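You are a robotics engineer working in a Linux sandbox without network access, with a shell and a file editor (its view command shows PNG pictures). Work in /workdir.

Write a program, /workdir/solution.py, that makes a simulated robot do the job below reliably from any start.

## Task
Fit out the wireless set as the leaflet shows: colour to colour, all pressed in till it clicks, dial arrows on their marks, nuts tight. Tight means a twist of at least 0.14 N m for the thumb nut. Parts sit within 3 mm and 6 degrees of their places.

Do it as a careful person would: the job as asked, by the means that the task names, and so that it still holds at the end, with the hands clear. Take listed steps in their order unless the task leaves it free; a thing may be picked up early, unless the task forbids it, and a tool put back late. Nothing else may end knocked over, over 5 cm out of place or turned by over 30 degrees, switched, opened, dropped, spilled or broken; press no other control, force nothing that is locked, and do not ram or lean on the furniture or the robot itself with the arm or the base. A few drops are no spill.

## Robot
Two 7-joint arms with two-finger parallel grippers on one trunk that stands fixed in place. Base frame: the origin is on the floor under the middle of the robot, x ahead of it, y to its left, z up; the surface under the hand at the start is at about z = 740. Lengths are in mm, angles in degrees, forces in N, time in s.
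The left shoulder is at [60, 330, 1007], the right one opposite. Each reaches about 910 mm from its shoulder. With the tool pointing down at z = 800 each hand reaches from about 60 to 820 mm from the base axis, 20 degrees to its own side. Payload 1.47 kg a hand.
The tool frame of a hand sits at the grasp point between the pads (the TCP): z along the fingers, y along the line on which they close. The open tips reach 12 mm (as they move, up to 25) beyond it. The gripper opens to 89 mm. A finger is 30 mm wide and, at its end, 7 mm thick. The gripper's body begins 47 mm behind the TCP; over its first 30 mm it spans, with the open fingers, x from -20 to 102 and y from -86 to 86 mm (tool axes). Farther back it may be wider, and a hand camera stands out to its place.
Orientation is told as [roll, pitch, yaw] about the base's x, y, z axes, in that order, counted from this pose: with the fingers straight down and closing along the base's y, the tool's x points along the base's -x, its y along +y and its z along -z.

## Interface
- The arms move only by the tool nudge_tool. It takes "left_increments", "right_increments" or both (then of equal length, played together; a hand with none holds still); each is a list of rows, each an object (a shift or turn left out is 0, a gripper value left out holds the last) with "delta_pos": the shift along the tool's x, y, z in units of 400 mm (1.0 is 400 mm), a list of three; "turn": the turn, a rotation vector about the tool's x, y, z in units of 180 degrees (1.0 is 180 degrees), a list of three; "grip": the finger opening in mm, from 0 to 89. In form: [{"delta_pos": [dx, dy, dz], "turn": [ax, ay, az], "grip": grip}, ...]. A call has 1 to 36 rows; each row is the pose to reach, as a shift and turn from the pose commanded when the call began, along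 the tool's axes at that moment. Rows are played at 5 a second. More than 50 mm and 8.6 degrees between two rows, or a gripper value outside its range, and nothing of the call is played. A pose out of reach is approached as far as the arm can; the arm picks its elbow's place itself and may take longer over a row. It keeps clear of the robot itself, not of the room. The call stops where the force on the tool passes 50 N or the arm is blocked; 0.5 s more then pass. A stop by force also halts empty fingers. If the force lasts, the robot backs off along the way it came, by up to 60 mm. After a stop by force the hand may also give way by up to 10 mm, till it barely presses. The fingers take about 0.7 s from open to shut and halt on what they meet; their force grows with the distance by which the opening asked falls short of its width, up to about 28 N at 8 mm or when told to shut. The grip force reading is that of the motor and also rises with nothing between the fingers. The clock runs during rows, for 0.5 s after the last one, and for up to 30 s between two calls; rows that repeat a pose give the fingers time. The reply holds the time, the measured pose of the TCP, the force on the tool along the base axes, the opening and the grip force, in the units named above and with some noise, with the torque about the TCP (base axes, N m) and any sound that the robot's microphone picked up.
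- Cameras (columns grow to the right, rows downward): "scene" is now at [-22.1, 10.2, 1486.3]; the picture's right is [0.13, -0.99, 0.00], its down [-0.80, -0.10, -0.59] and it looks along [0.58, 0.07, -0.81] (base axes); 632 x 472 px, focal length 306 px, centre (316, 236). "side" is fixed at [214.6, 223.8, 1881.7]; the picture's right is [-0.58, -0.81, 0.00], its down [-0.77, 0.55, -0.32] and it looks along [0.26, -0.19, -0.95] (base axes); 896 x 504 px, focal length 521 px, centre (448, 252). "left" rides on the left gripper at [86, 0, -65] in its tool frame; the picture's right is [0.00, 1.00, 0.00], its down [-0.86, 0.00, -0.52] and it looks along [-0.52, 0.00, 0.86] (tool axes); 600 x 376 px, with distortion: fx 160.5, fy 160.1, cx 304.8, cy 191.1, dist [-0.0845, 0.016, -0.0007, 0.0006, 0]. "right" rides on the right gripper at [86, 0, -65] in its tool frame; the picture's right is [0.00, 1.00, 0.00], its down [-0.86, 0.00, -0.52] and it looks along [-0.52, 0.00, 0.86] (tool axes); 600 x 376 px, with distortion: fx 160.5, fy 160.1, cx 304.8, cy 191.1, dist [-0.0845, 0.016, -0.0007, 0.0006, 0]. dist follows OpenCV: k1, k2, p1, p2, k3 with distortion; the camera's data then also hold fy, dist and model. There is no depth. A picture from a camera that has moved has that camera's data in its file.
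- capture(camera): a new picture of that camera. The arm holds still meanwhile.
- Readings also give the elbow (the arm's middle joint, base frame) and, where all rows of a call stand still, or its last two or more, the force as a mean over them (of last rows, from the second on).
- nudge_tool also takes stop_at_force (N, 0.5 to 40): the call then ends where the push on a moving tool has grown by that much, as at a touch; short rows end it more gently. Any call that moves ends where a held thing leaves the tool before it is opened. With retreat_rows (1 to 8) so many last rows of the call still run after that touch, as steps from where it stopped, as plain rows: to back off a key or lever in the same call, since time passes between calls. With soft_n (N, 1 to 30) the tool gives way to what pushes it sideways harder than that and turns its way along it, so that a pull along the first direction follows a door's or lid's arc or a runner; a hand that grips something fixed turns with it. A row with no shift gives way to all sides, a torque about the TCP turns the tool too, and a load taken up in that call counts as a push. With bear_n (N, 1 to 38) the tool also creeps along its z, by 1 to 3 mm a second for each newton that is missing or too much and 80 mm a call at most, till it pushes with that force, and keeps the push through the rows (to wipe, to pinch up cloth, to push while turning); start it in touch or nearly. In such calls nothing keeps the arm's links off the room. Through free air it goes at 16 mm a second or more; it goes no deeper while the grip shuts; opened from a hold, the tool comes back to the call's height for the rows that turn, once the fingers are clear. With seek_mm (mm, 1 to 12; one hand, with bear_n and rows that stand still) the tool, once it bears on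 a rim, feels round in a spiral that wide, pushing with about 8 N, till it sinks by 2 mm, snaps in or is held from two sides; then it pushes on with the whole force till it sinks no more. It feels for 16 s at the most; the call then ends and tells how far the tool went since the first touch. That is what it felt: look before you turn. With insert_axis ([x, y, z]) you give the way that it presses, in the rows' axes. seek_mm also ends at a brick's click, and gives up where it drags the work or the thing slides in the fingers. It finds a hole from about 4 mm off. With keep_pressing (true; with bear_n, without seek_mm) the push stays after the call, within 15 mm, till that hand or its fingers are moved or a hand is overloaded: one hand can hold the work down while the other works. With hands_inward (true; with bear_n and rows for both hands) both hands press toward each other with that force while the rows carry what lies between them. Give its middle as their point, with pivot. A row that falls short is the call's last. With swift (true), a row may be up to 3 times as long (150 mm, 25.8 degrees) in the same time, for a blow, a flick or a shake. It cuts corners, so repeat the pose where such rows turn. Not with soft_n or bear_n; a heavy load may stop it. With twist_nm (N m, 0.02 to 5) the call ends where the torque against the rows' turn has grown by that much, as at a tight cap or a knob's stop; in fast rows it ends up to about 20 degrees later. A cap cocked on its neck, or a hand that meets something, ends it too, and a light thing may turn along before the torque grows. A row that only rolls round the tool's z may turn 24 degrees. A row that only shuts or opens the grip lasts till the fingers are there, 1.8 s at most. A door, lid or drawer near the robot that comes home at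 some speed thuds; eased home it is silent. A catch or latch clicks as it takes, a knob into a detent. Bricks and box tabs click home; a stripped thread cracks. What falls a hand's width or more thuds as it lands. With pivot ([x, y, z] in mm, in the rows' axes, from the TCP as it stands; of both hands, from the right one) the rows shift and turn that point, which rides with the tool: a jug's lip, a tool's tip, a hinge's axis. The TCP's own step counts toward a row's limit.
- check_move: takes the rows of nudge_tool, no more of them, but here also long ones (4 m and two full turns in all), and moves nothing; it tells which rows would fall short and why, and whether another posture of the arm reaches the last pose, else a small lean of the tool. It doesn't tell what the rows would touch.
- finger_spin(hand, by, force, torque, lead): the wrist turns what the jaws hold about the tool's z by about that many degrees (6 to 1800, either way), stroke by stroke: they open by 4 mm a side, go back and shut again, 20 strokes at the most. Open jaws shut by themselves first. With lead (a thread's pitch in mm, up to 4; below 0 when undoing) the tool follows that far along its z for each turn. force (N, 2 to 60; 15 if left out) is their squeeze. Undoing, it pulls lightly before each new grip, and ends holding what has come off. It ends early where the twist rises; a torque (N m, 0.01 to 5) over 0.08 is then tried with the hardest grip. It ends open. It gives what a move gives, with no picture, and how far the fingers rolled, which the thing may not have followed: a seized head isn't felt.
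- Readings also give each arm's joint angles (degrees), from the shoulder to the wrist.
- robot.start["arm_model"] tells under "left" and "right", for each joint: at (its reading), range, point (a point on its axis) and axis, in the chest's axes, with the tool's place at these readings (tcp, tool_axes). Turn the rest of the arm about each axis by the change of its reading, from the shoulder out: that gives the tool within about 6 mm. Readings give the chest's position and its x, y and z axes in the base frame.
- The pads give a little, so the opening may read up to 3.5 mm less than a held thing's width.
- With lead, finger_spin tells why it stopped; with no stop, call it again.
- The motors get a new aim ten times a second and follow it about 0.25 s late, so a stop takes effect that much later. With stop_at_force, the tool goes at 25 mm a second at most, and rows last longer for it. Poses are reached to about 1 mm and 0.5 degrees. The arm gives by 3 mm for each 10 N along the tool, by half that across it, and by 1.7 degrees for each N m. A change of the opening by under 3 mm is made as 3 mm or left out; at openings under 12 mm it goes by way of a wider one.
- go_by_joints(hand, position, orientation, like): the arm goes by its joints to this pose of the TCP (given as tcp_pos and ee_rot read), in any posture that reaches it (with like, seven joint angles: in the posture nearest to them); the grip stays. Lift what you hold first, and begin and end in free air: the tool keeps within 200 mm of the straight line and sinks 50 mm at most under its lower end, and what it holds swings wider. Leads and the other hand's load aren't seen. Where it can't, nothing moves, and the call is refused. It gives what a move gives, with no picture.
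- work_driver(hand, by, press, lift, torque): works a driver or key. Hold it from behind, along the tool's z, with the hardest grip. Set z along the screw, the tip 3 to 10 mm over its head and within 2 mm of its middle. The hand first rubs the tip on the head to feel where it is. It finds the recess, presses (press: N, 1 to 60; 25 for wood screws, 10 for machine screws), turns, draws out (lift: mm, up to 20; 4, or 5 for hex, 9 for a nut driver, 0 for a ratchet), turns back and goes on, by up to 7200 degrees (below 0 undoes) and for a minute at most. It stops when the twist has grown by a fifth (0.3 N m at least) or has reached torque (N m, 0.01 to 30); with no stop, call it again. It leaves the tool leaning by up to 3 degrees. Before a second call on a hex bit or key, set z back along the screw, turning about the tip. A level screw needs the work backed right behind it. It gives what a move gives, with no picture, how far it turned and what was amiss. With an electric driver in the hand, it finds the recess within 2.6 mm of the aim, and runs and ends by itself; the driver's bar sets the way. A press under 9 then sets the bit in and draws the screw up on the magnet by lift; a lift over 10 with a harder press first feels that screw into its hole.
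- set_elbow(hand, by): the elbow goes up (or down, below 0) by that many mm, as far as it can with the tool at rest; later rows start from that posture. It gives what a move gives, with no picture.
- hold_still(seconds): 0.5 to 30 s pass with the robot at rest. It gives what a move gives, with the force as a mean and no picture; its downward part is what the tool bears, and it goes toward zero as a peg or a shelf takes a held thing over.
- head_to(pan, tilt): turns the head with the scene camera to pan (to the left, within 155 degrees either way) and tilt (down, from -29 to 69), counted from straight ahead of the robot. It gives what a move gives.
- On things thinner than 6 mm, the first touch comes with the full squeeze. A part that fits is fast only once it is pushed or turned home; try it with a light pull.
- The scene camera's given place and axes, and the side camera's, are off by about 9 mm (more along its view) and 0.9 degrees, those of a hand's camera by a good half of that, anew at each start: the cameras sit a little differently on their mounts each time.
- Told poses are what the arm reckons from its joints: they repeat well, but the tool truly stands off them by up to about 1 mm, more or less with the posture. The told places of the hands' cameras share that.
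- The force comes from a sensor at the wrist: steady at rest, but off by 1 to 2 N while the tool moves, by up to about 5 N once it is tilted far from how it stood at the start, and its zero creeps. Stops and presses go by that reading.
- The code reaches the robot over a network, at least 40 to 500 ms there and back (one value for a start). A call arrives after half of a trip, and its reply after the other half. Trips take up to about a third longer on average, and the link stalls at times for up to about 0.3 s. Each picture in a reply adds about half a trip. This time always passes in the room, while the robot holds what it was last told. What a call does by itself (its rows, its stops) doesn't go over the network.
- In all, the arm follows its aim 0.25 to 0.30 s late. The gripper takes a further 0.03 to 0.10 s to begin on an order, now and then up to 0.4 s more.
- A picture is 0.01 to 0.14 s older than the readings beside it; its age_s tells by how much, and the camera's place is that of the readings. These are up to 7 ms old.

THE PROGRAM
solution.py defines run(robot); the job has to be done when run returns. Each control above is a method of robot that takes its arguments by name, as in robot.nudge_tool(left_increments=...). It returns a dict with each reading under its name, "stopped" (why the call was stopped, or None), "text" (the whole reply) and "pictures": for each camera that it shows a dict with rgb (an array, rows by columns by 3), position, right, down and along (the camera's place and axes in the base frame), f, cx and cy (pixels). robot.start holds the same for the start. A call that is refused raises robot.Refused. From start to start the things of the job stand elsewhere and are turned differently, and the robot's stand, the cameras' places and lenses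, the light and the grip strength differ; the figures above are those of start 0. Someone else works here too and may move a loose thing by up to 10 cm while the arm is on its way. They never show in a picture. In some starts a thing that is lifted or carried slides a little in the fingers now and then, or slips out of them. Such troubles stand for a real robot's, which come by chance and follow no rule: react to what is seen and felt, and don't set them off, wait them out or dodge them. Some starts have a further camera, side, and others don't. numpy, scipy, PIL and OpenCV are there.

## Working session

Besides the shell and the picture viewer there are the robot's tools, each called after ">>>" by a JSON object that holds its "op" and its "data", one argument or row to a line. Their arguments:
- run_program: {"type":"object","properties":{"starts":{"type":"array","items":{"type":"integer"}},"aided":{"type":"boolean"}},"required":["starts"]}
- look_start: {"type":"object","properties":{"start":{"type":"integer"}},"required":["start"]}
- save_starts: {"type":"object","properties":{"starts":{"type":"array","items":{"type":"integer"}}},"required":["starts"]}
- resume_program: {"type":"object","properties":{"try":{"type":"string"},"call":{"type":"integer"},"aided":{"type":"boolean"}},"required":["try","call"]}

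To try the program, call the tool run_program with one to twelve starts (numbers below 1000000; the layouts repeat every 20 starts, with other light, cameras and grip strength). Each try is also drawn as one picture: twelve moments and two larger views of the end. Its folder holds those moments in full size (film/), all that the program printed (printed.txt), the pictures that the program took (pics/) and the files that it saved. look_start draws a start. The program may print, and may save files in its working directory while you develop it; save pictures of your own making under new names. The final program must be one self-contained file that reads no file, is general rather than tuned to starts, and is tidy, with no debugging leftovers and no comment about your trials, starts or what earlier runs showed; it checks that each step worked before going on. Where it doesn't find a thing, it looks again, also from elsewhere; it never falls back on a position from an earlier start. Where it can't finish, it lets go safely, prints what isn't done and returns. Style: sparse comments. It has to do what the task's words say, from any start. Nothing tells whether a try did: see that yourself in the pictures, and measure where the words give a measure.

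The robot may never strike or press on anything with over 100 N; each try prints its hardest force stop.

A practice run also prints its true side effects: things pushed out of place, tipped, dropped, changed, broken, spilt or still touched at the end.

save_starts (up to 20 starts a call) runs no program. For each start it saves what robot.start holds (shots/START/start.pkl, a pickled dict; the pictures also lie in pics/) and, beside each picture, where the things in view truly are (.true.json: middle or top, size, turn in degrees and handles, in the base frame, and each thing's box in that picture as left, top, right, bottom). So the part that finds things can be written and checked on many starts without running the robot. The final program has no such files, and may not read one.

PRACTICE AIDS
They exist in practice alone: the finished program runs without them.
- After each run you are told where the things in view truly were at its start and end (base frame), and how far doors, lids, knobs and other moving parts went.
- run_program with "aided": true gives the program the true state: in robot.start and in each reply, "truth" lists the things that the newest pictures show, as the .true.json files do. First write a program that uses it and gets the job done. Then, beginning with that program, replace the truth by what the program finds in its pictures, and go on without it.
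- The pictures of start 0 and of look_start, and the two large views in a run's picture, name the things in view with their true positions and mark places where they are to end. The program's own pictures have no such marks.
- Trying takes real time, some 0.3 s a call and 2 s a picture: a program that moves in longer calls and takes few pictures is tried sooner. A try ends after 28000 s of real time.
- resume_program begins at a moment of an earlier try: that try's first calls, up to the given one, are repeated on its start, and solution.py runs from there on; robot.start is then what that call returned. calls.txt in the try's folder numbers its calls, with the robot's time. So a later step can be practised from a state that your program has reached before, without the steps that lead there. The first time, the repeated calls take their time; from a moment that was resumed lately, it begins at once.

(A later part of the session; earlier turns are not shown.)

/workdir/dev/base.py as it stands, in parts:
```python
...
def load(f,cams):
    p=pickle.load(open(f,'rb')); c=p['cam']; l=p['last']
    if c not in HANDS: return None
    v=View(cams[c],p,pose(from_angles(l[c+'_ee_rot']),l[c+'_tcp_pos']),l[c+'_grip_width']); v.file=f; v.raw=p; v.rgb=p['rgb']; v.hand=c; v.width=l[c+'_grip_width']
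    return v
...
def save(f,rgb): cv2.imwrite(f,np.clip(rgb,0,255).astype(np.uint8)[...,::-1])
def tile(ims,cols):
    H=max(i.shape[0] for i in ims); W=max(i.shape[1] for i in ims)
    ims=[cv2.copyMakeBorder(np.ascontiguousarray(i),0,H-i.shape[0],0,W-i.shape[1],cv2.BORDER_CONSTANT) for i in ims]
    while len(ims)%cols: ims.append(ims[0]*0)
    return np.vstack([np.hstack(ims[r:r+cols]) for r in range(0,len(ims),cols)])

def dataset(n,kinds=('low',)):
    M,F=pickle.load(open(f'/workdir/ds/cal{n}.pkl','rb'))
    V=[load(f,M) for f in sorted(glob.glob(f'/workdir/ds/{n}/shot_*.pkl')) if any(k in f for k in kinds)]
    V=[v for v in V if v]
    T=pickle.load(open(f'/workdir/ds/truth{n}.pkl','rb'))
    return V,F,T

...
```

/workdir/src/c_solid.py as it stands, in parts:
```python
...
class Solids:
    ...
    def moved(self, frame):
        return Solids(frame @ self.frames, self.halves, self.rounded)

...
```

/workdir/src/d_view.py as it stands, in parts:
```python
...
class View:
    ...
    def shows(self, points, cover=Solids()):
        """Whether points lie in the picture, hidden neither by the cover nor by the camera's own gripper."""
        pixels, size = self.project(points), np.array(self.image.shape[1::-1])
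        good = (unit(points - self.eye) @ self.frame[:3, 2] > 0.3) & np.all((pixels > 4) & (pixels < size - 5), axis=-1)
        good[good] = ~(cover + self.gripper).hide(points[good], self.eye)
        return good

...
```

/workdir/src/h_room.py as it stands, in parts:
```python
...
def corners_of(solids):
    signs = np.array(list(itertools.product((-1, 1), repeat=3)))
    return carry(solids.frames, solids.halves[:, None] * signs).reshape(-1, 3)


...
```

```bash
cd /workdir; cat src/j_arm.py src/k_grasp.py src/l_plan.py
```

```text
# ---------------------------------------------------------------- the arms

class Trouble(Exception):
    """A step did not work out."""


CAMERA = pose(np.array([[0, 1, 0], [-0.8551, 0, -0.5184], [-0.5184, 0, 0.8551]]).T, [86, 0, -65])
BODY = np.array([(x, y, -63, 17) for x in (-6, 6) for y in (-33, 0, 33)]
                + [(0, -20, -105, 33), (0, 20, -105, 33), (0, 0, -145, 46), (0, 0, -200, 47), (0, 0, -255, 50), (92, 0, -74, 19), (62, 0, -105, 18)], float)
LIMB = np.array([np.eye(7)[a] * (1 - share) + np.eye(7)[b] * share
                 for a, b, share in ((4, 3, 0), (4, 3, 0.25), (4, 3, 0.5), (4, 3, 0.75), (4, 3, 1), (2, 0, 0.1), (2, 0, 0.5))])
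LIMB_RADII = np.array([70, 62, 62, 62, 68, 62, 62.0])
TRUNK = post(75, 700, 1070, 60, 330) + post(75, 700, 1070, 60, -330) + post(60, 700, 1560, -30, 0) + box((-300, 160), (-700, 700), (0, 745))


def finger_spheres(width):
    """Centres and radii of spheres that fill both fingers; the first eight are the tips' corners."""
    finger = [(x, y, 0, 0) for x in (-15, 15) for y in (0, 7)] + [(x, 3.5, 3.5, 3.5) for x in (-11.5, -4, 4, 11.5)]
    finger += [(x, 4.5, back, 4.5) for x in (-10.5, 0, 10.5) for back in (12, 22, 33)]
    finger += [(x, 8.5, back, 8.5) for x in (-5, 5) for back in (48, 61)] + [(0, 19, 62, 10), (0, 31, 72, 11)]
    return np.array([(x, side * (width / 2 + y), tip_reach(width) - back, r) for x, y, back, r in finger for side in (-1, 1)])


def clearance(frames, spheres, world):
    return np.min(world.distance(carry(frames, spheres[..., :3])) - spheres[..., 3], axis=-1)


def balls(centres, radii):
    return Solids(pose(pos=centres), np.outer(radii, (0.95, 0.95, 0.9)), np.ones(len(radii)))


class Arm:
    def __init__(self, robot, hand, state):
        self.robot, self.hand, self.state, self.camera = robot, hand, state, Camera()
        self.kin = Kinematics(robot.start["arm_model"][hand], pose(np.array(state["chest axes"]).T, state["chest position"]))
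        self.side = np.sign(self.kin.shoulder[1])
        self.aim, self.load, self.hold = self.tool, None, None

    @property
    def tool(self):
        return pose(from_angles(self.state[f"{self.hand}_ee_rot"]), self.state[f"{self.hand}_tcp_pos"])

    @property
    def q(self):
        return np.array(self.state[f"{self.hand}_joint angles"], float)

    @property
    def width(self):
        return self.state[f"{self.hand}_grip_width"]

    def call(self, control, **arguments):
        try:
            reply = getattr(self.robot, control)(**arguments)
        except self.robot.Refused as refusal:
            raise Trouble(f"{control} was refused: {refusal}") from None
        self.state.update({key: value for key, value in reply.items() if key.startswith(HANDS)})
        return reply

    def capture(self):
        return View(self.camera, self.robot.capture(camera=self.hand)["pictures"][self.hand], self.tool, self.width)

    def rows(self, targets, grip=None, step=30.0, least=1):
        """Rows that lead from the commanded pose through the targets."""
        frames = [self.aim]
        for target in targets:
            start, way = frames[-1], untwist(inverse(frames[-1]) @ target)
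            count = int(max(least, np.ceil(np.linalg.norm(way[:3]) / step), np.ceil(np.linalg.norm(way[3:]) / min(8, step))))
            frames += [between(start, target, (k + 1) / count) for k in range(count)]
        ways = [untwist(inverse(self.aim) @ frame) for frame in frames[1:]]
        extra = {} if grip is None else {"grip": float(np.clip(grip, 0, 89))}
        return [{"delta_pos": (way[:3] / 400).tolist(), "turn": (way[3:] / 180).tolist(), **extra} for way in ways]

    def arrive(self, target, reply):
        miss = untwist(inverse(target) @ self.tool)
        there = not reply["stopped"] and np.linalg.norm(miss[:3]) < 3 and np.linalg.norm(miss[3:]) < 2
        self.aim = target if there else self.tool
        return there

    def nudge(self, *targets, grip=None, step=30.0, **options):
        """Move in straight lines; gives whether the tool got there, and the reply."""
        reply = self.call("nudge_tool", **{f"{self.hand}_increments": self.rows(targets, grip, step)}, **options)
        return self.arrive(targets[-1], reply), reply

    def grip(self, width):
        self.call("nudge_tool", **{f"{self.hand}_increments": [{"grip": float(np.clip(width, 0, 89))}]})

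    def spheres(self):
        load = [] if self.load is None else [np.pad(carry(self.hold, self.load.kind.shape.skin[::5, :3]), ((0, 0), (0, 1)), constant_values=3)]
        return np.concatenate([finger_spheres(self.width)[np.r_[0:8, 34:46]], BODY] + load)

    def solids(self):
        limb = balls(LIMB @ self.kin.forward(self.q)[1], LIMB_RADII)
        return limb + (gripper_solids(self.width) + balls(BODY[6:, :3], BODY[6:, 3])).moved(self.tool)

    def limb_clearance(self, places, world):
        return np.min((world + TRUNK).distance(LIMB[:5] @ places) - LIMB_RADII[:5], axis=-1)

    def reach(self, tools, world, near=None, step=10.0):
        """For each tool pose the cost of its best posture (infinite without one), and that posture."""
        costs, best = np.full(len(tools), np.inf), np.zeros((len(tools), 7))
        index, q, slack = self.kin.postures(tools, step) if len(tools) else ([], None, None)
        if not len(index):
            return costs, best
        places, room = self.kin.forward(q)[1], np.minimum(q - self.kin.low, self.kin.high - q)
        cost = (np.sum((np.maximum(25 - room, 0) / 12) ** 2, axis=1) + (np.maximum(30 - slack, 0) / 16) ** 2
                + (np.maximum(20 - np.abs(q[:, 5]), 0) / 12) ** 2 + (np.maximum(1300 - places[:, 3, 2], 0) / 170) ** 2 + np.abs(q[:, 4]) / 200)
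        if near is not None:
            cost += np.max(np.abs(q - near), axis=1) / 100 + np.sum(np.abs(q - near)[:, :6], axis=1) / 300
        order = np.lexsort((cost, index))
        order = order[(np.arange(len(order)) - np.searchsorted(index[order], index[order]) < 6) & (slack[order] > 4) & (room[order].min(axis=1) > 6)]
        order = order[self.limb_clearance(places[order], world) > 8][::-1]
        costs[index[order]], best[index[order]] = cost[order], q[order]
        return costs, best

    def clear_way(self, a, b, world, bounds):
        """Whether the joints can turn evenly from a to b without the arm coming nearer to things than it must."""
        tools, places = self.kin.forward(np.linspace(a, b, int(np.max(np.abs(b - a)) / 4) + 3))
        gap = np.minimum(clearance(tools, self.spheres(), world + TRUNK), self.limb_clearance(places, world))
        gone = np.linspace(0, 1, len(gap)) * (np.linalg.norm(tools[-1, :3, 3] - tools[0, :3, 3]) + np.max(np.abs(b - a)))
        need = np.minimum(25, np.minimum(gap[0] - 3 + 0.15 * gone, gap[-1] - 3 + 0.15 * gone[::-1]))
        return np.all(gap >= need) and (bounds is None or np.all(bounds(tools[:, :3, 3]) | (np.minimum(gone, gone[::-1]) < 70)))

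    def find_way(self, goal, world, bounds):
        """Postures by which to pass to the goal, if need be high above the work."""
        start = self.q
        if self.clear_way(start, goal, world, bounds):
            return [goal]
        lifts = []
        for q, tool in zip((start, goal), self.kin.forward([start, goal])[0]):
            inward = unit((np.array([480, self.side * 100, 0]) - tool[:3, 3]) * (1, 1, 0))
            tools = shifted(tool, np.array([(up * Z + aside * inward) for up in (50, 110, 190, 280) for aside in (0, 60, 140)]))
            cost, found = self.reach(tools, world, q, 4.0)
            good = np.isfinite(cost) & (clearance(tools, self.spheres(), world + TRUNK) > 15)
            lifts.append([q] + [via for via in found[good] if self.clear_way(q, via, world, None)])
        tools = pose(spin(Z, np.arange(0, 360, 45))[:, None] @ TOOL_DOWN, [(430, self.side * y, 1080) for y in (0, 180, 360)]).reshape(-1, 4, 4)
        cost, found = self.reach(tools, world, (start + goal) / 2)
        ways = [[a, b] for a in lifts[0] for b in lifts[1]]
        ways += [[a, via, b] for a in lifts[0][::3] for b in lifts[1][::3] for via in found[np.isfinite(cost)]]

        def length(way):
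            turns = np.max(np.abs(np.diff([start, *way, goal], axis=0)), axis=1)
            return turns.sum() + 40 * np.sum(turns > 0)

        ways.sort(key=length)
        for limits in (bounds, None):
            for way in ways[:300]:
                if all(self.clear_way(a, b, world, limits) for a, b in zip(way, way[1:])):
                    return [q for q in way if q is not start and q is not goal] + [goal]
        raise Trouble("no clear way")

    def swing(self, q, tool):
        """Go by the joints, in stages short enough to keep near straight lines."""
        path = self.kin.forward(np.linspace(self.q, q, 11))[0]
        points = path[:, :3, 3]
        bulge = np.linalg.norm(points - np.linspace(points[0], points[-1], 11), axis=1).max()
        if bulge > 140 or points[:, 2].min() < points[[0, -1], 2].min() - 30:
            self.swing((self.q + q) / 2, path[5])
            return self.swing(q, tool)
        reply = self.call("go_by_joints", hand=self.hand, position=tool[:3, 3].tolist(), orientation=to_angles(tool[:3, :3]), like=q.tolist())
        if not self.arrive(tool, reply) and (reply["stopped"] or np.linalg.norm(self.tool[:3, 3] - tool[:3, 3]) > 8):
            raise Trouble("the arm did not get there")

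    def travel(self, q, tool, world, bounds=None):
        for via in self.find_way(q, world, bounds)[:-1]:
            self.swing(via, self.kin.forward(via)[0])
        self.swing(q, tool)


# ---------------------------------------------------------------- grasps

def stretch_of(low, high):
    """Contact points along a part's axis, and the length that each stands for."""
    count = max(3, round((high - low) / 2))
    return np.outer(low + (np.arange(count) + 0.5) / count * (high - low), Z), (high - low) / count


def annulus(inner, outer, step):
    points = level_grid(pose(), outer, outer, 0, step).reshape(-1, 3)
    radii = np.linalg.norm(points, axis=1)
    return points[(radii >= inner) & (radii <= outer)][:, (0, 2, 1)], step ** 2 / 8


def grips_of(name):
    """Where the pads can take a part: the turn that brings y onto the closing line, the width, the contact, and a cost."""
    across, endwise, sideways = np.eye(3), spin(X, 90), spin(Z, 90)
    if name == "link":
        return [(across, 16, (np.array([(x, 0, z) for x in range(-44, 45, 4) for z in (-1.5, 0, 1.5)]), 1.6), 0)]
    if name.endswith("coil"):
        radius, (line, length) = COIL_RADII[name.split()[0]], stretch_of(-9, 9)
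        return [(sideways, 19, annulus(15, radius - 1, 4), 0), (across, 2 * radius, (line[:, ::-1], length), 0.8)]
    if name.endswith("valve"):
        widest = 25.7 if name.startswith("orange") else 18
        return [(across, 43.5, (stretch_of(widest - 5, widest + 5)[0], 2.8), 0)]
    if name.endswith("plug"):
        return [(across, 14, stretch_of(-7, 17), 0), (endwise, 37.7, annulus(0, 3, 1.5), 2)]
    return {"nut": [(across, 21.7, stretch_of(-3.3, 7.5), 0), (across, 14, stretch_of(-7.5, -3.3), 0), (endwise, 15, annulus(2.5, 7, 2), 1)],
            "cartridge": [(across, 12.2, stretch_of(-27, 27), 0)],
            "knob": [(across, 24, stretch_of(-11.3, 10.6), 0), (endwise, 22.8, annulus(3, 11, 3), 1)],
            "dial": [(across, 34.4, stretch_of(-7, 10.3), 0), (across, 61.6, (stretch_of(-11.3, -9.8)[0], 1.5), 2)]}[name]


class Grasps:
    """The tool poses in which a kind of part can be held, in the part's frame; each stands for all its copies about z."""
    GAP = 3.0

    def __init__(self, kind):
        self.copies = pose(spin(Z, np.arange(0, 360, 15 if kind.round else 180)))
        grips, rows = grips_of(kind.name), []
        for way, ((turn, width, (points, length), extra), lean) in enumerate(itertools.product(grips, range(0, 360, 15))):
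            rot, fingers, found = spin(Y, lean) @ TOOL_DOWN, finger_spheres(width), []
            across, deep = points @ rot[:, 0], points @ rot[:, 2]
            middle = points.mean(axis=0) * (width != 37.7) @ rot[:, 0]
            for aside, depth in itertools.product(np.arange(-40, 41, 4), (2.5, 3.5, 5, 7, 9, 12, 16, 21, 28)):
                u, d = across - middle - aside, deep.min() + depth - deep
                contact = np.clip(np.minimum(15 - np.abs(u), np.minimum(d, 37 - d)), 0, 5) / 5 * length
                if contact.sum() > 0.9:
                    origin = rot @ (middle + aside, 0, deep.min() + depth - tip_reach(width))
                    centre = turn @ (contact @ points) / contact.sum()
                    cost = extra + 1.5 * np.log(max(1, 14 / contact.sum())) + abs(contact @ u) / contact.sum() / 20 + np.linalg.norm(centre) / 50
                    found.append((cost + abs(depth - 16) / 100, pose(turn @ rot, turn @ origin), width, way, centre))
            gaps_left = clearance(np.array([row[1] for row in found]), np.r_[fingers, BODY[:6]], kind.shape.solids) if found else []
            found = sorted((row for row, gap in zip(found, gaps_left) if gap > -0.7), key=lambda row: row[0])
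            rows += found[:3] + found[3::1 + len(found) // 28]
        self.cost, self.frames, self.width, self.way, self.centre = (np.array(column) for column in zip(*rows))
        self.fingers = np.array([np.r_[finger_spheres(width)[:8], finger_spheres(width + 2 * self.GAP)] for width in self.width])
        self.leaders = np.unique(self.way, return_index=True)[1]
        self.way = np.searchsorted(self.way[self.leaders], self.way)

    def frame(self, index):
        copy, k = np.divmod(index, len(self.frames))
        return self.copies[copy] @ self.frames[k]

    def judge(self, frame, world, arms, steepest=95.0, ease=60.0):
        """The cost of each grasp [arm, copy, grasp] with the part at this frame, tilts costing more the less the ease."""
        tools = (frame @ self.copies)[:, None] @ self.frames[self.leaders]
        tilt, place = angle_between(tools[..., :3, 2], -Z), frame[:3, 3]
        world, ways = world.near(place, 700), np.full((len(arms),) + tilt.shape, np.inf)
        wide, close = (world + TRUNK).near(place, 330), world.near(place, 135)
        large = world[world.halves.max(axis=1) > 50]
        free = tilt <= steepest
        free[free] = clearance(tools[free], BODY, wide) > -15
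        for k, arm in enumerate(arms):
            ways[k][free] = arm.reach(tools[free], large)[0] + (tilt[free] / ease) ** 2
        cost = ways[:, :, self.way] + self.cost
        copy, k = np.nonzero(np.isfinite(cost).any(axis=0))
        tools = (frame @ self.copies)[copy] @ self.frames[k]
        tops = close.frames[:, 2, 3] + close.halves[:, 2]
        flat = (np.abs(close.frames[:, 2, 2]) > 0.999) & (close.halves[:, 0] > 50) & (tops < place[2])
        low = clearance(tools, self.fingers[k, :16], close[flat])
        copy, k, tools, low = (column[low > 0.7] for column in (copy, k, tools, low))
        near, body = np.zeros((2, len(k)))
        for start in range(0, len(k), 500):
            batch = slice(start, start + 500)
            near[batch] = np.minimum(clearance(tools[batch], self.fingers[k[batch]], close[~flat]), 4 + clearance(tools[batch], self.fingers[k[batch]], close[flat]))
            body[batch] = clearance(tools[batch], BODY, wide)
        risk = np.full(cost.shape[1:], np.inf)
        risk[copy, k] = np.where((near > 0.7) & (body > 3), np.maximum(2 - low, 0) / 2 + (np.maximum(5 - near, 0) / 3) ** 2 + (np.maximum(15 - body, 0) / 10) ** 2, np.inf)
        return cost + risk

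    def apart(self, first, second):
        """How far two grippers keep from each other when they hold the part by these grasps."""
        relative = inverse(self.frame(first)) @ self.frame(second)
        first, second = np.broadcast_arrays(first % len(self.frames), second % len(self.frames))
        gap = np.full(len(relative), -1.0)
        for width in np.unique(self.width[first]):
            pick = (self.width[first] == width) & (relative[:, 2, 2] < 0.3)
            hand = gripper_solids(width) + gripper_solids(width + 10)[1:] + balls(BODY[6:, :3], BODY[6:, 3])
            gap[pick] = clearance(relative[pick], self.fingers[second[pick], :24], hand[:9])
            pick &= gap > 1.5
            gap[pick] = np.minimum(clearance(relative[pick], self.fingers[second[pick]], hand), clearance(relative[pick], BODY, hand) / 3)
        return gap

    def hand_over(self, taking, giving, dice):
        """The cheapest pair of grasps, out of these two tables of costs, in which two hands can hold the part at once."""
        options = []
        for table in (taking, giving):
            ranks = (table + dice.uniform(0, 0.3, table.shape)).argsort(axis=0).argsort(axis=0)
            options.append(np.flatnonzero(np.isfinite(table) & (ranks < 4)))
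        if not (len(options[0]) and len(options[1])):
            return np.inf, None, None
        first, second = (dice.choice(option, 6000) for option in options)
        for sweep in range(5):
            gap = self.apart(first, second)
            cost = np.where(gap > 1.8, taking.flat[first] + giving.flat[second] + (np.maximum(6 - gap, 0) / 3) ** 2, np.inf)
            best = cost.min(), first[cost.argmin()], second[cost.argmin()]
            if np.isinf(best[0]):
                break
            first, second = np.broadcast_arrays(*((options[0], best[2]) if sweep % 2 else (best[1], options[1])))
        return best


# ---------------------------------------------------------------- planning

@dataclass(eq=False)
class Seat:
    """Where a part belongs, in the case's frame, and how far above that it enters."""
    kind: Kind
    frame: np.ndarray
    entry: float
    done: bool = False


def leaflet():
    steps = [("link", np.mean(STUDS, axis=0), 829.5, 17, np.eye(3))]
    steps += [("nut", stud, 839.5, 12, np.eye(3)) for stud in STUDS]
    steps += [("cartridge", CLIPS, 831, 14, spin(Y, 90))]
    steps += [("knob", shaft, 832.5, 13, np.eye(3)) for shaft in KNOB_SHAFTS]
    steps += [("dial", shaft, 832.5, 13, np.eye(3)) for shaft in DIAL_SHAFTS]
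    steps += [(f"{paint} plug", place, 839.4, 11, np.eye(3)) for paint, *place in PLUG_SOCKETS]
    steps += [(f"{paint} coil", place, 844.5 + COIL_RADII[paint], 12, np.eye(3)) for paint, *place in COIL_SOCKETS]
    steps += [(f"{paint} valve", place, 867, 17, spin(Z, -90)) for paint, *place in VALVE_SOCKETS]
    return [Seat(KINDS[name], pose(rot, [*place, z]), entry) for name, place, z, entry, rot in steps]


@dataclass
class Grip:
    arm: Arm
    frame: np.ndarray
    width: float


@dataclass
class Move:
    """A part's way from where it lies to a seat or a resting place, by one grip or by two with a change of hands."""
    cost: float = np.inf
    grips: tuple = ()
    target: np.ndarray = None
    seat: Seat = None


class Planner:
    def __init__(self, room, arms, parts):
        self.room, self.arms, self.parts, self.dice = room, arms, parts, np.random.default_rng(0)

    def world(self, *without):
        held = [arm.load for arm in self.arms]
        return self.room.ground() + self.room.walls() + union(part.solids for part in self.parts if part not in (*without, *held))

    def join(self, part, taking, giving, target, keyed):
        """The best move, given the costs of the grasps where the part lies and at the target."""
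        grasps, spare = part.kind.grasps, inverse(part.frame) @ levelled(part.kind, part.frame)
        free = giving if keyed else np.broadcast_to(giving.min(axis=1, keepdims=True), giving.shape)
        total = taking + free
        arm, index = np.divmod(total.argmin(), total[0].size)
        cost, holds = total.min(), [(arm, index)]
        for first, second in ((0, 1), (1, 0)):
            if taking[first].min() + free[second].min() + 4.5 < cost:
                pair, take, give = grasps.hand_over(taking[first], free[second], self.dice)
                if pair + 3 < cost:
                    cost, holds = pair + 3, [(first, take), (second, give)]
        if np.isinf(cost):
            return Move()
        arm, (copy, k) = holds[-1][0], np.divmod(holds[-1][1], len(grasps.frames))
        if not keyed:
            target = target @ grasps.copies[giving[arm, :, k].argmin()] @ inverse(grasps.copies[copy])
        grips = [Grip(self.arms[arm], spare @ grasps.frame(index), grasps.width[index % len(grasps.frames)]) for arm, index in holds]
        return Move(cost, grips, target @ inverse(spare))

    def resting_places(self, part, tilt, toward, world, count=5):
        """Poses in open places on the table, the trays or the panel, the handiest first."""
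        room, shape = self.room, part.kind.shape
        points = shape.hull @ spin(Y, tilt).T
        radius, height = np.linalg.norm(points[:, :2], axis=1).max(), -points[:, 2].min()
        spots = level_grid(pose(pos=[(room.near + room.far) / 2, (room.left + room.right) / 2, 0]),
                           (room.far - room.near) / 2, (room.left - room.right) / 2, 0, 15).reshape(-1, 3)
        spots[:, 2] = room.level(spots)
        rims = spots[:, None] + circle(8) * (radius + 12)
        spots = spots[np.all((room.level(rims) == spots[:, 2:]) & room.inside(rims, 20), axis=1)]
        distances = world.distances(spots + 10 * Z)
        rise = world.frames[:, 2, 3] + dot(np.abs(world.frames[:, 2, :3]), world.halves) - spots[:, 2:]
        space, elbow_room = (np.where(rise > least, distances, 1e3).min(axis=1) - radius for least in (2, 60))
        cost = np.linalg.norm(spots - toward, axis=1) / 250 - np.minimum(space, 50) / 25 - np.minimum(elbow_room, 130) / 50 + (spots[:, 2] > TRAY)
        chosen = []
        for spot in spots[space > 8][np.argsort(cost[space > 8])]:
            if len(chosen) < count and all(np.linalg.norm(spot - other) > 110 for other in chosen):
                chosen.append(spot)
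        yaws = (0,) if tilt % 180 == 0 and part.kind.round else (0, 180, 90, 270)
        return [pose(spin(Z, yaw) @ spin(Y, tilt), spot + height * Z) for spot in chosen for yaw in yaws]

    def route(self, part, seat, ready=True):
        """The next move that brings the part toward its seat; one that is not ready has to be stood up first."""
        kind, grasps, world = part.kind, part.kind.grasps, self.world(part)
        start = levelled(kind, part.frame)
        taking = grasps.judge(start, world, self.arms)
        if np.isinf(taking.min()):
            return Move()
        keyed = kind.sort in ("dial", "valve") and ready
        home = self.room.case @ seat.frame @ (inverse(part.frame) @ start if keyed else pose())
        lever = np.linalg.norm((grasps.centre @ seat.frame[:3, :3].T)[:, :2], axis=1) / 15
        homes = [home, home @ REVERSE][:1 + (kind.name == "cartridge")]
        givings = [grasps.judge(frame, world, self.arms, {"nut": 1, "valve": 31}.get(kind.sort, 65), 38) + lever for frame in homes]
        best = min((self.join(part, taking, giving, frame, keyed) for frame, giving in zip(homes, givings) if ready), key=lambda move: move.cost, default=Move())
        best.seat, onward = seat, np.min(givings, axis=(0, 2))
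        for rest in self.resting_places(part, kind.rests[0], (start + home)[:3, 3] / 2, world) if best.cost > 8 else ():
            there = grasps.judge(rest, world, self.arms)
            rest_of_way = np.min(there.min(axis=1) + onward) + 1
            if np.isinf(rest_of_way) and np.isinf(best.cost):
                rest_of_way = there.min() + 30
            if taking.min() + there.min() + rest_of_way < best.cost:
                move = self.join(part, taking, there, rest, False)
                move.cost += rest_of_way
                best = min(best, move, key=lambda move: move.cost)
            if best.cost < taking.min() + onward.min() + 9:
                break
        return best

    def put_aside(self, part, away_from):
        """A move that lays the part down in the open, much as it lies now."""
        kind, world = part.kind, self.world(part)
        start = levelled(kind, part.frame)
        taking, best = kind.grasps.judge(start, world, self.arms), Move()
        tilt = kind.rests[(spin(Y, np.array(kind.rests))[:, 2] @ start[2, :3]).argmax()]
        tilts = dict.fromkeys([kind.rests[0]] if kind.sort == "coil" or tilt == 46 else [kind.rests[0], tilt])
        for tilt in tilts if np.isfinite(taking.min()) else ():
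            for rest in self.resting_places(part, tilt, start[:3, 3], world + post(90, TABLE, PANEL, *away_from[:2]), 3):
                best = min(best, self.join(part, taking, kind.grasps.judge(rest, world, self.arms), rest, False), key=lambda move: move.cost)
                if best.cost < taking.min() + 6:
                    return best
        return best

    def in_the_way(self, part):
        """Loose neighbours without which the part could be taken much more safely, the worst first."""
        def best(*without):
            return part.kind.grasps.judge(levelled(part.kind, part.frame), self.world(part, *without), self.arms).min()

        near = [other for other in self.parts if other is not part and not other.seat and other.solids.distance(part.frame[:3, 3]) < 90]
        if not near or best(*near) + 4 >= best():
            return []
        return sorted(near, key=lambda other: (best(other), other.solids.distance(part.frame[:3, 3])))
```

```bash
cd /workdir; cat dev/base.py dev/exlib.py dev/ex4.py dev/t35.py dev/t37.py all35.sh show.py
```

```text
import pickle,glob,time,sys,json,os
for _f in sorted(glob.glob('/workdir/src/*.py')):
    exec(compile(open(_f).read(),_f,'exec'))
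np.set_printoptions(precision=2,suppress=True,linewidth=170)
def new_mounts(): return {c:Camera() for c in ('left','right')}
def load(f,cams):
    p=pickle.load(open(f,'rb')); c=p['cam']; l=p['last']
    if c not in HANDS: return None
    v=View(cams[c],p,pose(from_angles(l[c+'_ee_rot']),l[c+'_tcp_pos']),l[c+'_grip_width']); v.file=f; v.raw=p; v.rgb=p['rgb']; v.hand=c; v.width=l[c+'_grip_width']
    return v
def ortho(v,F,x0,x1,y0,y1,z,s):
    xs,ys=np.meshgrid(np.arange(x0,x1,1/s),np.arange(y1,y0,-1/s))
    P=carry(F,np.stack([xs,ys,xs*0+z],-1).reshape(-1,3)).reshape(xs.shape+(3,))
    return v.sample(v.project(P))
def save(f,rgb): cv2.imwrite(f,np.clip(rgb,0,255).astype(np.uint8)[...,::-1])
def tile(ims,cols):
    H=max(i.shape[0] for i in ims); W=max(i.shape[1] for i in ims)
    ims=[cv2.copyMakeBorder(np.ascontiguousarray(i),0,H-i.shape[0],0,W-i.shape[1],cv2.BORDER_CONSTANT) for i in ims]
    while len(ims)%cols: ims.append(ims[0]*0)
    return np.vstack([np.hstack(ims[r:r+cols]) for r in range(0,len(ims),cols)])

def dataset(n,kinds=('low',)):
    M,F=pickle.load(open(f'/workdir/ds/cal{n}.pkl','rb'))
    V=[load(f,M) for f in sorted(glob.glob(f'/workdir/ds/{n}/shot_*.pkl')) if any(k in f for k in kinds)]
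    V=[v for v in V if v]
    T=pickle.load(open(f'/workdir/ds/truth{n}.pkl','rb'))
    return V,F,T

def draw(v,shape,frame,R=None,size=160,g=.7,label=''):
    c=frame[:3,3]; R=R or np.abs(shape.skin[:,:3]).max()*1.35+4; s=size/2/R
    d=unit(c-v.eye); r=unit(np.cross(d,Z)); u=np.cross(r,d)
    xs,ys=np.meshgrid((np.arange(size)-size/2)/s,(size/2-np.arange(size))/s)
    im=cv2.remap(v.rgb,v.project(c+xs[...,None]*r+ys[...,None]*u).astype(np.float32),None,cv2.INTER_CUBIC); im=(255*(im/255.)**g).astype(np.uint8)
    P=sightlines(shape,frame[None],v,Solids())[1]-v.eye; P=P/(P@d)[:,None]*np.linalg.norm(c-v.eye)
    for x,y in zip(P@r,P@u): cv2.circle(im,(int((size/2+x*s)*16),int((size/2-y*s)*16)),10,(0,255,0),-1,cv2.LINE_AA,4)
    if label: cv2.putText(im,label,(2,11),0,.38,(255,0,255),1)
    return im
def kind_of(name):
    for k in SHAPES:
        if k in name: return k
def nearest_views(V,c,cover,n=6):
    W=[v for v in V if v.shows(c[None]+8*Z,cover)[0]]
    return sorted(W,key=lambda v:np.linalg.norm(v.eye-c))[:n]

import pickle, time
np.set_printoptions(precision=2,suppress=True,linewidth=170)
CAM=pose(np.array([[0,1,0],[-.8551,0,-.5184],[-.5184,0,.8551]]).T,[86,0,-65])
LOG=open('log.txt','w')
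def log(*a): print(*a,file=LOG,flush=True)
class B:
    def __init__(s,robot):
        s.r=robot; s.last=robot.start; d=robot.start; s.n=0
        m=d.get('arm_model') or pickle.load(open('/workdir/shots/0/start.pkl','rb'))['arm_model']
        s.K={h:Kinematics(m[h],pose(np.array(d['chest axes']).T,d['chest position'])) for h in HANDS}
    def T(s,h): return pose(from_angles(s.last[h+'_ee_rot']),s.last[h+'_tcp_pos'])
    def q(s,h): return np.array(s.last[h+'_joint angles'])
    def call(s,name,h,**kw):
        t=time.time()
        try: r=getattr(s.r,name)(**kw)
        except s.r.Refused as e:
            log('REFUSED',name,e); return None
        s.last=r
        extra=[l for l in r['text'].split('\n') if not l.startswith(('left_','right_','time','chest','head pan')) and 'joints allow' not in l]
        log(' ',name,h,'t=%.1f'%r['time'],r[h+'_tcp_pos'],r[h+'_ee_rot'],'F',r[h+'_contact_force'],'M',r[h+'_wrist_torque'],'g',r[h+'_grip_width'],r[h+'_grasp_force'],'|',r['stopped'],extra,'%.1fs'%(time.time()-t))
        return r
    def best(s,h,Ts):
        Ts=np.array(Ts).reshape(-1,4,4); K=s.K[h]
        i,q,sl=K.postures(Ts,4.0)
        if not len(i): return None,None
        _,pl=K.forward(q)
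        c=-pl[:,3,2]/50+np.sum((np.maximum(0,25-np.minimum(q-K.low,K.high-q))/10)**2,1)+np.abs(q-s.q(h)).sum(1)/200+(np.maximum(0,20-sl)/8)**2+(pl[:,4,2]<900)*50
        k=np.argmin(c); return Ts[i[k]],q[k]
    def joints(s,h,T,q=None):
        if q is None: T,q=s.best(h,T)
        if q is None: log('no IK'); return None
        r=s.call('go_by_joints',h,hand=h,position=list(map(float,T[:3,3])),orientation=to_angles(T[:3,:3]),like=list(map(float,q)))
        log('    want',T[:3,3],np.array(to_angles(T[:3,:3])),q,'got',s.q(h))
        return r
    def rows(s,h,T,grip=None,step=45,ang=8,hold=0):
        d=untwist(inverse(s.T(h))@T)
        n=int(max(1,np.ceil(np.linalg.norm(d[:3])/step),np.ceil(np.linalg.norm(d[3:])/ang)))
        n=min(n,36-hold)
        rows=[dict(delta_pos=list(map(float,d[:3]*k/n/400)),turn=list(map(float,d[3:]*k/n/180))) for k in list(range(1,n+1))+[n]*hold]
        if grip is not None:
            for r in rows: r['grip']=float(grip)
        return rows
    def move(s,h,T,grip=None,step=45,ang=8,hold=0,**kw):
        r=s.call('nudge_tool',h,**{h+'_increments':s.rows(h,T,grip,step,ang,hold)},**kw)
        log('    err',untwist(inverse(T)@s.T(h)),kw or '')
        return r
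    def grip(s,h,w,n=1): return s.call('nudge_tool',h,**{h+'_increments':[dict(grip=float(w))]*n})
    def still(s,h,n=3,**kw): return s.call('nudge_tool',h,**{h+'_increments':[dict(delta_pos=[0,0,0])]*n},**kw)
    def shot(s,c,name=None):
        r=s.r.capture(camera=c)
        p=dict(r['pictures'][c]); p['cam']=c; p['truth']=r.get('truth')
        p['last']={k:v for k,v in s.last.items() if k not in('pictures','truth')}
        pickle.dump(p,open(f'shot_{s.n:03d}_{name or c}.pkl','wb')); s.n+=1
        return p
    def up(s,h,z=1000):
        T=s.T(h)
        if T[2,3]<z-5: s.move(h,shifted(T,[0,0,z-T[2,3]]))
    def via(s,h,T,z=960,**kw):
        s.up(h,z)
        Th=shifted(T,[0,0,max(0,z-T[2,3])])
        if s.joints(h,Th) is None: return None
        return s.move(h,T,**kw)
    def view(s,h,target,dist,yaw,down,name,direct=False):
        R=from_angles([0,down-58.77,yaw]); T=pose(R,np.array(target,float)-R@CAM[:3,2]*dist-R@CAM[:3,3])
        if direct: r=s.move(h,T,hold=4)
        else: r=s.via(h,T,hold=4)
        if r: return s.shot(h,name)
import os
def claim(n=20):
    for k in range(n):
        try: os.close(os.open(f'/tmp/claim_{k}',os.O_CREAT|os.O_EXCL)); log('EXP',k,time.strftime('%X')); return k
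        except FileExistsError: pass
F=pose(spin(Z,89.65),[507.9,53.2,0])
def W(*p): return carry(F,[p])[0]
def down(p,yaw=0,pitch=0): return pose(spin(Z,yaw)@from_angles([0,pitch,0]),p)
def fetch(b,h,T,w0,w1,lift=60):
    b.via(h,shifted(T,-40*T[:3,2]),grip=w0,z=900); b.move(h,T,stop_at_force=8); b.grip(h,w1); b.still(h); b.shot(h,'grasped')
    b.move(h,shifted(b.T(h),[0,0,8]),step=2);b.move(h,shifted(b.T(h),[0,0,lift])); b.still(h); b.shot(h,'held')
def over(b,h,T,gap=20):
    b.via(h,shifted(T,[0,0,gap]),z=920,hold=2); b.move(h,shifted(T,[0,0,gap]),hold=2); b.shot(h,'over')
def leave(b,h,w,name):
    b.shot(h,name); b.grip(h,w); b.move(h,shifted(b.T(h),-45*b.T(h)[:3,2]),hold=2); b.shot(h,name)
def eye_pose(eye,yaw,pitch):
    R=spin(Z,yaw)@from_angles([0,pitch,0]); return pose(R,np.array(eye,float)-R@CAM[:3,3])
def both(b,TL,TR,hold=2):
    n=max(len(b.rows(h,T)) for h,T in zip(HANDS,(TL,TR)))
    kw={}
    for h,T in zip(HANDS,(TL,TR)):
        d=untwist(inverse(b.T(h))@T)
        kw[h+'_increments']=[dict(delta_pos=list(map(float,d[:3]*k/n/400)),turn=list(map(float,d[3:]*k/n/180))) for k in list(range(1,n+1))+[n]*hold]
    b.call('nudge_tool','left',**kw)
    for h,T in zip(HANDS,(TL,TR)): log('    err',untwist(inverse(T)@b.T(h)),b.q(h))
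def run(robot):
    b=B(robot); tr={t['name']:t for t in robot.start['truth']}
    cx,cy,_=tr['wireless case']['centre']; wall=tr['green coil']['centre'][0]+45
    both(b,pose(TOOL_DOWN,[400,380,1090]),pose(TOOL_DOWN,[400,-280,1090]))
    for h in HANDS: b.shot(h,'over')
    b.joints('left',eye_pose([560,420,1160],180,20)); b.joints('right',eye_pose([560,-260,1160],180,20))
    for c in HANDS+('scene',): b.shot(c,'over')
    for h,s in (('left',1),('right',-1)):
        tg=np.array([cx-20,cy+s*80,818.])
        for yaw,dn in ((-s*100,60),(-s*140,85),(180,50),(s*130,85),(s*90,75)):
            R=from_angles([0,dn-58.77,yaw]); T=pose(R,tg-R@CAM[:3,2]*195-R@CAM[:3,3])
            if (T@CAM)[0,3]>wall-45: T[0,3]-=(T@CAM)[0,3]-wall+45
            if yaw==-s*100: b.joints(h,shifted(T,[0,0,50]))
            b.move(h,T,hold=2); b.shot(h,'cal')
        b.move(h,eye_pose([min(cx+150,wall-45),cy+(470 if s>0 else -120),975],180,15)) if s<0 else b.joints(h,eye_pose([min(cx+150,wall-45),cy+470,985],180,15))
    xs=np.linspace(wall-45,wall-345,4)
    for j,(yl,yr) in enumerate(((470,-90),(280,-280),(90,-470))):
        for x in (xs if j%2==0 else xs[::-1]):
            both(b,eye_pose([x,cy+yl,965],180,15),eye_pose([x,cy+yr,965],180,15))
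            for h in HANDS: b.shot(h,'low')
exec(open('dev/base.py').read())
class Fake:
    def __init__(s,n): s.start=pickle.load(open(f'shots/{n}/start.pkl','rb'))
def desc(part,m):
    if np.isinf(m.cost): return 'NONE'
    t=[f"{g.arm.hand[0]}{angle_between((f@g.frame)[:3,2],-Z):.0f}" for g,f in zip((m.grips[0],m.grips[-1]),(part.frame,m.target))]
    return f"{t[0]}{'>' if len(m.grips)==1 else '=>'}{t[1]}{'' if m.seat else 'R'}:{m.cost:.0f}"
for n in map(int,sys.argv[1:]):
    room,found=pickle.load(open(f'ds/found{n}.pkl','rb')); r=Fake(n); state=dict(r.start); arms=[Arm(r,h,state) for h in HANDS]
    parts=[Part(KINDS[k],f,s) for k,f,s in found]; P=Planner(room,arms,parts); out=[]; t0=time.time()
    for seat in leaflet():
        c=[p for p in parts if p.kind is seat.kind and not p.seat and p.frame is not None]
        if not c: continue
        worst=0; p=c[0]; o=seat.kind.name.replace(' ','')[:4] if ' ' not in seat.kind.name else seat.kind.name[0]+seat.kind.sort[:2]; o+=' '
        for it in range(3):
            m=P.route(p,seat,p.kind.sort!='valve' or p.frame[2,2]>.98); o+=desc(p,m)+','; worst=max(worst,m.cost)
            if np.isinf(m.cost):
                w=P.in_the_way(p); o+=f'way{[x.kind.name for x in w]}'
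                if not w: break
                m=P.put_aside(w[0],p.frame[:3,3]); o+=desc(w[0],m)+','
                if np.isfinite(m.cost): w[0].frame=m.target
                continue
            p.frame=m.target
            if m.seat: break
        p.frame=room.case@seat.frame; p.seat=seat
        if 'NONE' in o or worst>8.5: out.append(o.strip(','))
    print(n,'%.0fs'%(time.time()-t0),'; '.join(out),flush=True)
exec(open('dev/base.py').read())
V,F,T=dataset(2,('over',)); 
ims=[cv2.resize(v.rgb,None,fx=1.4,fy=1.4,interpolation=cv2.INTER_CUBIC) for v in V]
save('v/a.png',tile(ims,2))
export OMP_NUM_THREADS=1
(python dev/t35.py 0 1 2 3 4 5 6 7 8 9 > /tmp/a.txt 2>&1 & python dev/t35.py 10 11 12 13 14 15 16 17 18 19 > /tmp/b.txt 2>&1; wait; cat /tmp/a.txt /tmp/b.txt | tr -d "'")
import sys,pickle,cv2,numpy as np
# show.py out scale cols file[:x0,y0,x1,y1][:r] ...
out,sc,cols=sys.argv[1],float(sys.argv[2]),int(sys.argv[3])
ims=[]
for a in sys.argv[4:]:
    parts=a.split(':'); f=sorted(__import__("glob").glob(parts[0]))[0]
    im=pickle.load(open(f,'rb'))['rgb'][...,::-1] if f.endswith('.pkl') else cv2.imread(f)
    for p in parts[1:]:
        if p=='r': im=im[::-1,::-1]
        elif p[0]=='g': im=(255*(im/255.)**float(p[1:])).astype(np.uint8)
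        else:
            x0,y0,x1,y1=map(int,p.split(',')); im=im[y0:y1,x0:x1]
    ims.append(cv2.resize(np.ascontiguousarray(im),None,fx=sc,fy=sc,interpolation=cv2.INTER_CUBIC))
H=max(i.shape[0] for i in ims); W=max(i.shape[1] for i in ims)
ims=[cv2.copyMakeBorder(i,0,H-i.shape[0],0,W-i.shape[1],cv2.BORDER_CONSTANT) for i in ims]
while len(ims)%cols: ims.append(ims[0]*0)
cv2.imwrite(out,np.vstack([np.hstack(ims[r:r+cols]) for r in range(0,len(ims),cols)]))
```

```bash
cd /workdir; df -h . | tail -1; ls runs | tail -5; ls runs/$(ls runs | tail -1) | head -20; ls runs/$(ls runs | tail -1)/pics | head -6; python dev/t37.py; cat > dev/t38.py <<'E'
exec(open('dev/base.py').read())
for n in range(20):
    room,found=pickle.load(open(f'ds/found{n}.pkl','rb')); T=pickle.load(open(f'ds/truth{n}.pkl','rb'))
    g=[f for k,f,s in found if k=='green coil'][0]
    cc=corners_of(CASE.moved(room.case))
    print(n,'case',room.case[:2,3].round(),'maxx',cc[:,0].max().round(),'far',round(room.far),'gc',g[:2,3].round(),'near',round(room.near),'r,l',round(room.right),round(room.left),'trays',room.trays[:,:2,3].round().ravel(),'back',(room.back.frames[:,0,3]-room.back.halves[:,0]).min().round())
E
python dev/t38.py
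```

```text
/dev/vda        252G  2.6G   79G   4% /
008_start115
008_start116
008_start117
008_start118
008_start119
calls.txt
film
film.png
log.txt
pics
printed.txt
shot_000_over.pkl
shot_001_over.pkl
shot_002_over.pkl
shot_003_over.pkl
shot_004_over.pkl
shot_005_cal.pkl
shot_006_cal.pkl
shot_007_cal.pkl
shot_008_cal.pkl
shot_009_cal.pkl
shot_010_cal.pkl
shot_011_cal.pkl
shot_012_cal.pkl
shot_013_cal.pkl
000_left.json
000_left.png
000_right.json
000_right.png
000_scene.json
000_scene.png
0 case [508.  53.] maxx 629.0 far 725 gc [ 680. -249.] near 349 r,l -427 680 trays [ 565.  410.  565. -250.] back 738.0
1 case [545. 131.] maxx 665.0 far 676 gc [ 630. -199.] near 302 r,l -376 731 trays [ 514.  461.  515. -199.] back 688.0
2 case [492. 179.] maxx 632.0 far 725 gc [ 679. -146.] near 340 r,l -329 781 trays [ 564.  511.  565. -149.] back 738.0
3 case [644. 166.] maxx 773.0 far 777 gc [ 732. -145.] near 402 r,l -326 781 trays [ 614.  511.  616. -149.] back 788.0
4 case [595. 130.] maxx 716.0 far 729 gc [ 683. -190.] near 351 r,l -379 731 trays [ 566.  460.  567. -195.] back 738.0
5 case [645. 130.] maxx 766.0 far 790 gc [ 741. -185.] near 401 r,l -380 730 trays [ 615.  460.  624. -195.] back 788.0
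6 case [487.  91.] maxx 615.0 far 679 gc [ 628. -274.] near 300 r,l -428 679 trays [ 518.  420.  513. -274.] back 688.0
7 case [495. 230.] maxx 617.0 far 627 gc [565. -98.] near 250 r,l -280 830 trays [467. 559. 450. -95.] back 638.0
8 case [573.  52.] maxx 696.0 far 724 gc [ 642. -286.] near 350 r,l -478 629 trays [ 564.  362.  527. -289.] back 728.0
9 case [578.  36.] maxx 704.0 far 726 gc [ 679. -298.] near 351 r,l -479 628 trays [ 565.  360.  564. -297.] back 738.0
10 case [595.  31.] maxx 716.0 far 737 gc [ 676. -321.] near 350 r,l -478 632 trays [ 564.  361.  563. -303.] back 738.0
11 case [645. 182.] maxx 765.0 far 779 gc [ 716. -205.] near 400 r,l -330 780 trays [ 612.  520.  604. -184.] back 788.0
12 case [446. 180.] maxx 566.0 far 585 gc [ 540. -136.] near 202 r,l -329 778 trays [ 416.  510.  425. -135.] back 588.0
13 case [620. 119.] maxx 756.0 far 767 gc [ 705. -241.] near 401 r,l -379 728 trays [ 603.  480.  590. -236.] back 788.0
14 case [650. 172.] maxx 771.0 far 785 gc [ 739. -135.] near 401 r,l -329 778 trays [ 615.  509.  625. -135.] back 788.0
15 case [595. 181.] maxx 716.0 far 734 gc [ 685. -143.] near 350 r,l -329 781 trays [ 564.  512.  571. -139.] back 738.0
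16 case [595.  79.] maxx 715.0 far 747 gc [ 699. -260.] near 351 r,l -428 679 trays [ 564.  409.  584. -265.] back 738.0
17 case [647.  86.] maxx 770.0 far 794 gc [ 743. -245.] near 401 r,l -428 682 trays [ 613.  412.  628. -238.] back 788.0
18 case [545. 129.] maxx 666.0 far 686 gc [ 639. -206.] near 302 r,l -381 729 trays [ 516.  458.  524. -210.] back 688.0
19 case [641. 145.] maxx 766.0 far 773 gc [ 707. -193.] near 399 r,l -377 730 trays [ 612.  459.  591. -189.] back 788.0
```

View /workdir/v/a.png

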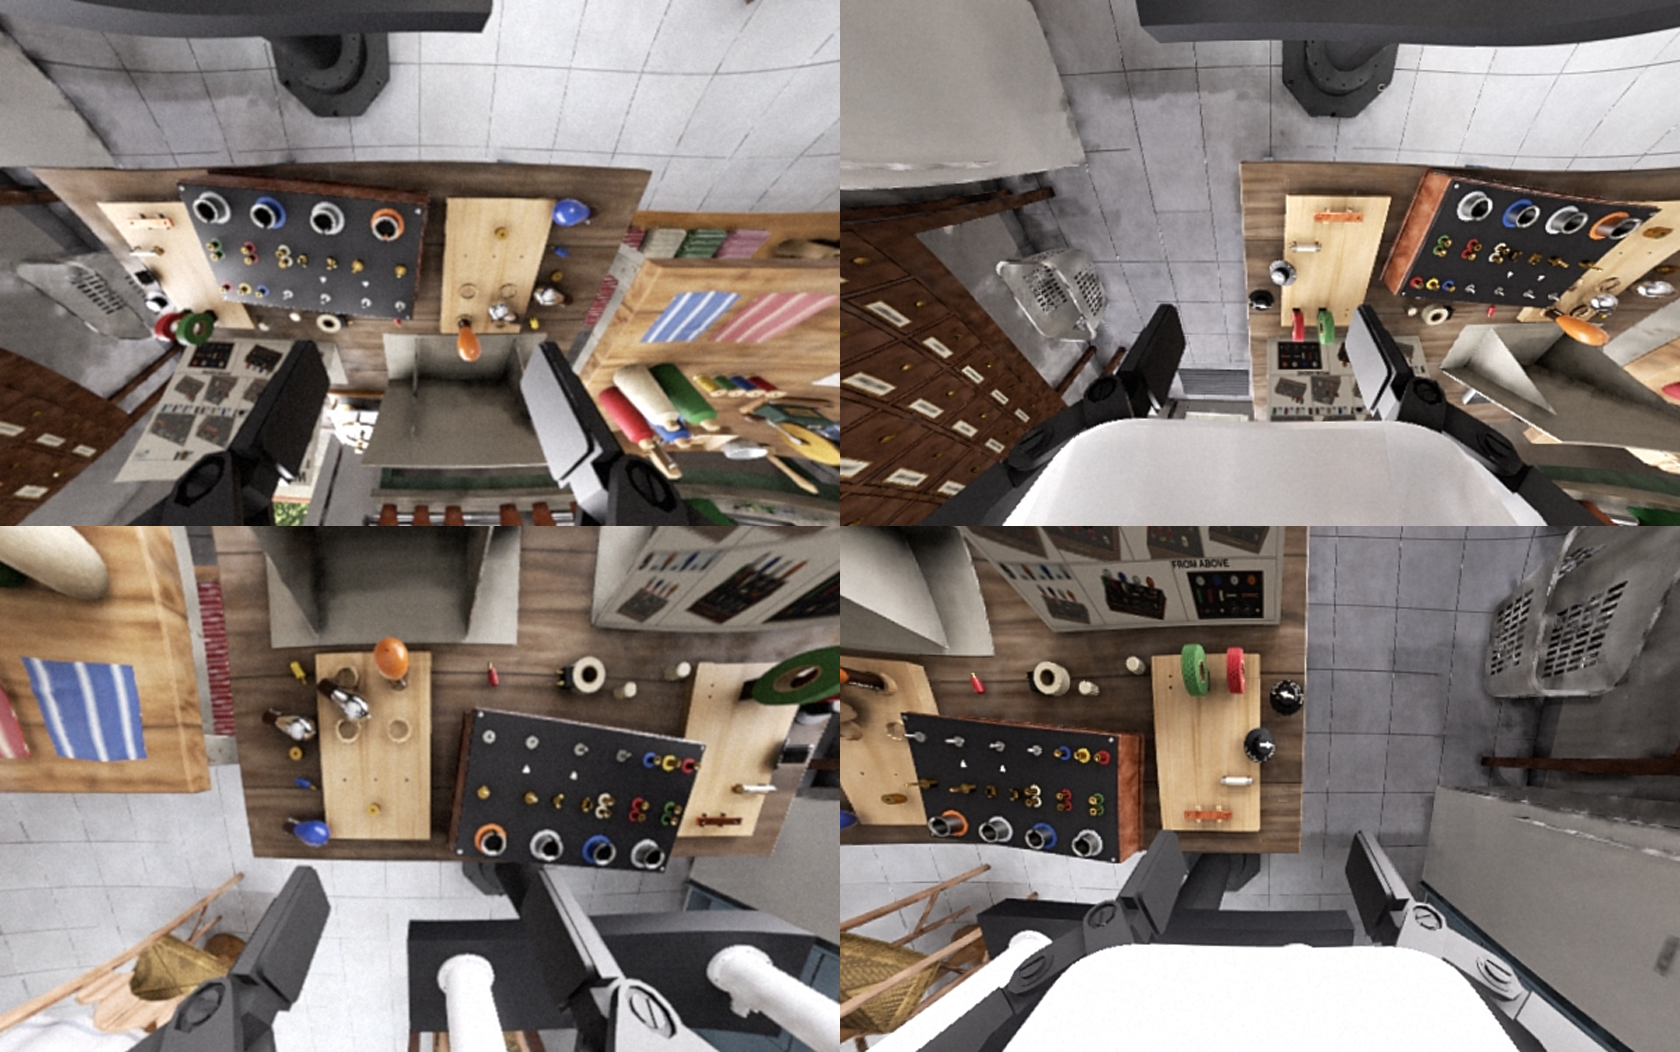

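```bash
cd /workdir; cat > dev/t39.py <<'E'
exec(open('dev/base.py').read())
n=int(sys.argv[1])
V,F,T=dataset(n,('over','cal','low'))
room,found=pickle.load(open(f'ds/found{n}.pkl','rb'))
c=np.array([room.near+450,room.left-300,850.])
W=[(i,v) for i,v in enumerate(V) if v.shows(c[None])[0]]
print([(i,v.eye.round().tolist()) for i,v in W])
ims=[]
for i,v in W[:12]:
    im=v.rgb.copy(); cv2.putText(im,str(i),(5,20),0,.7,(255,0,255),2); ims.append(im)
save('v/a.png',tile(ims,3))
E
python dev/t39.py 2
```

```text
[(0, [315.0, 380.0, 1139.0]), (1, [314.0, -279.0, 1165.0]), (2, [563.0, 420.0, 1145.0]), (8, [472.0, 206.0, 991.0])]
```

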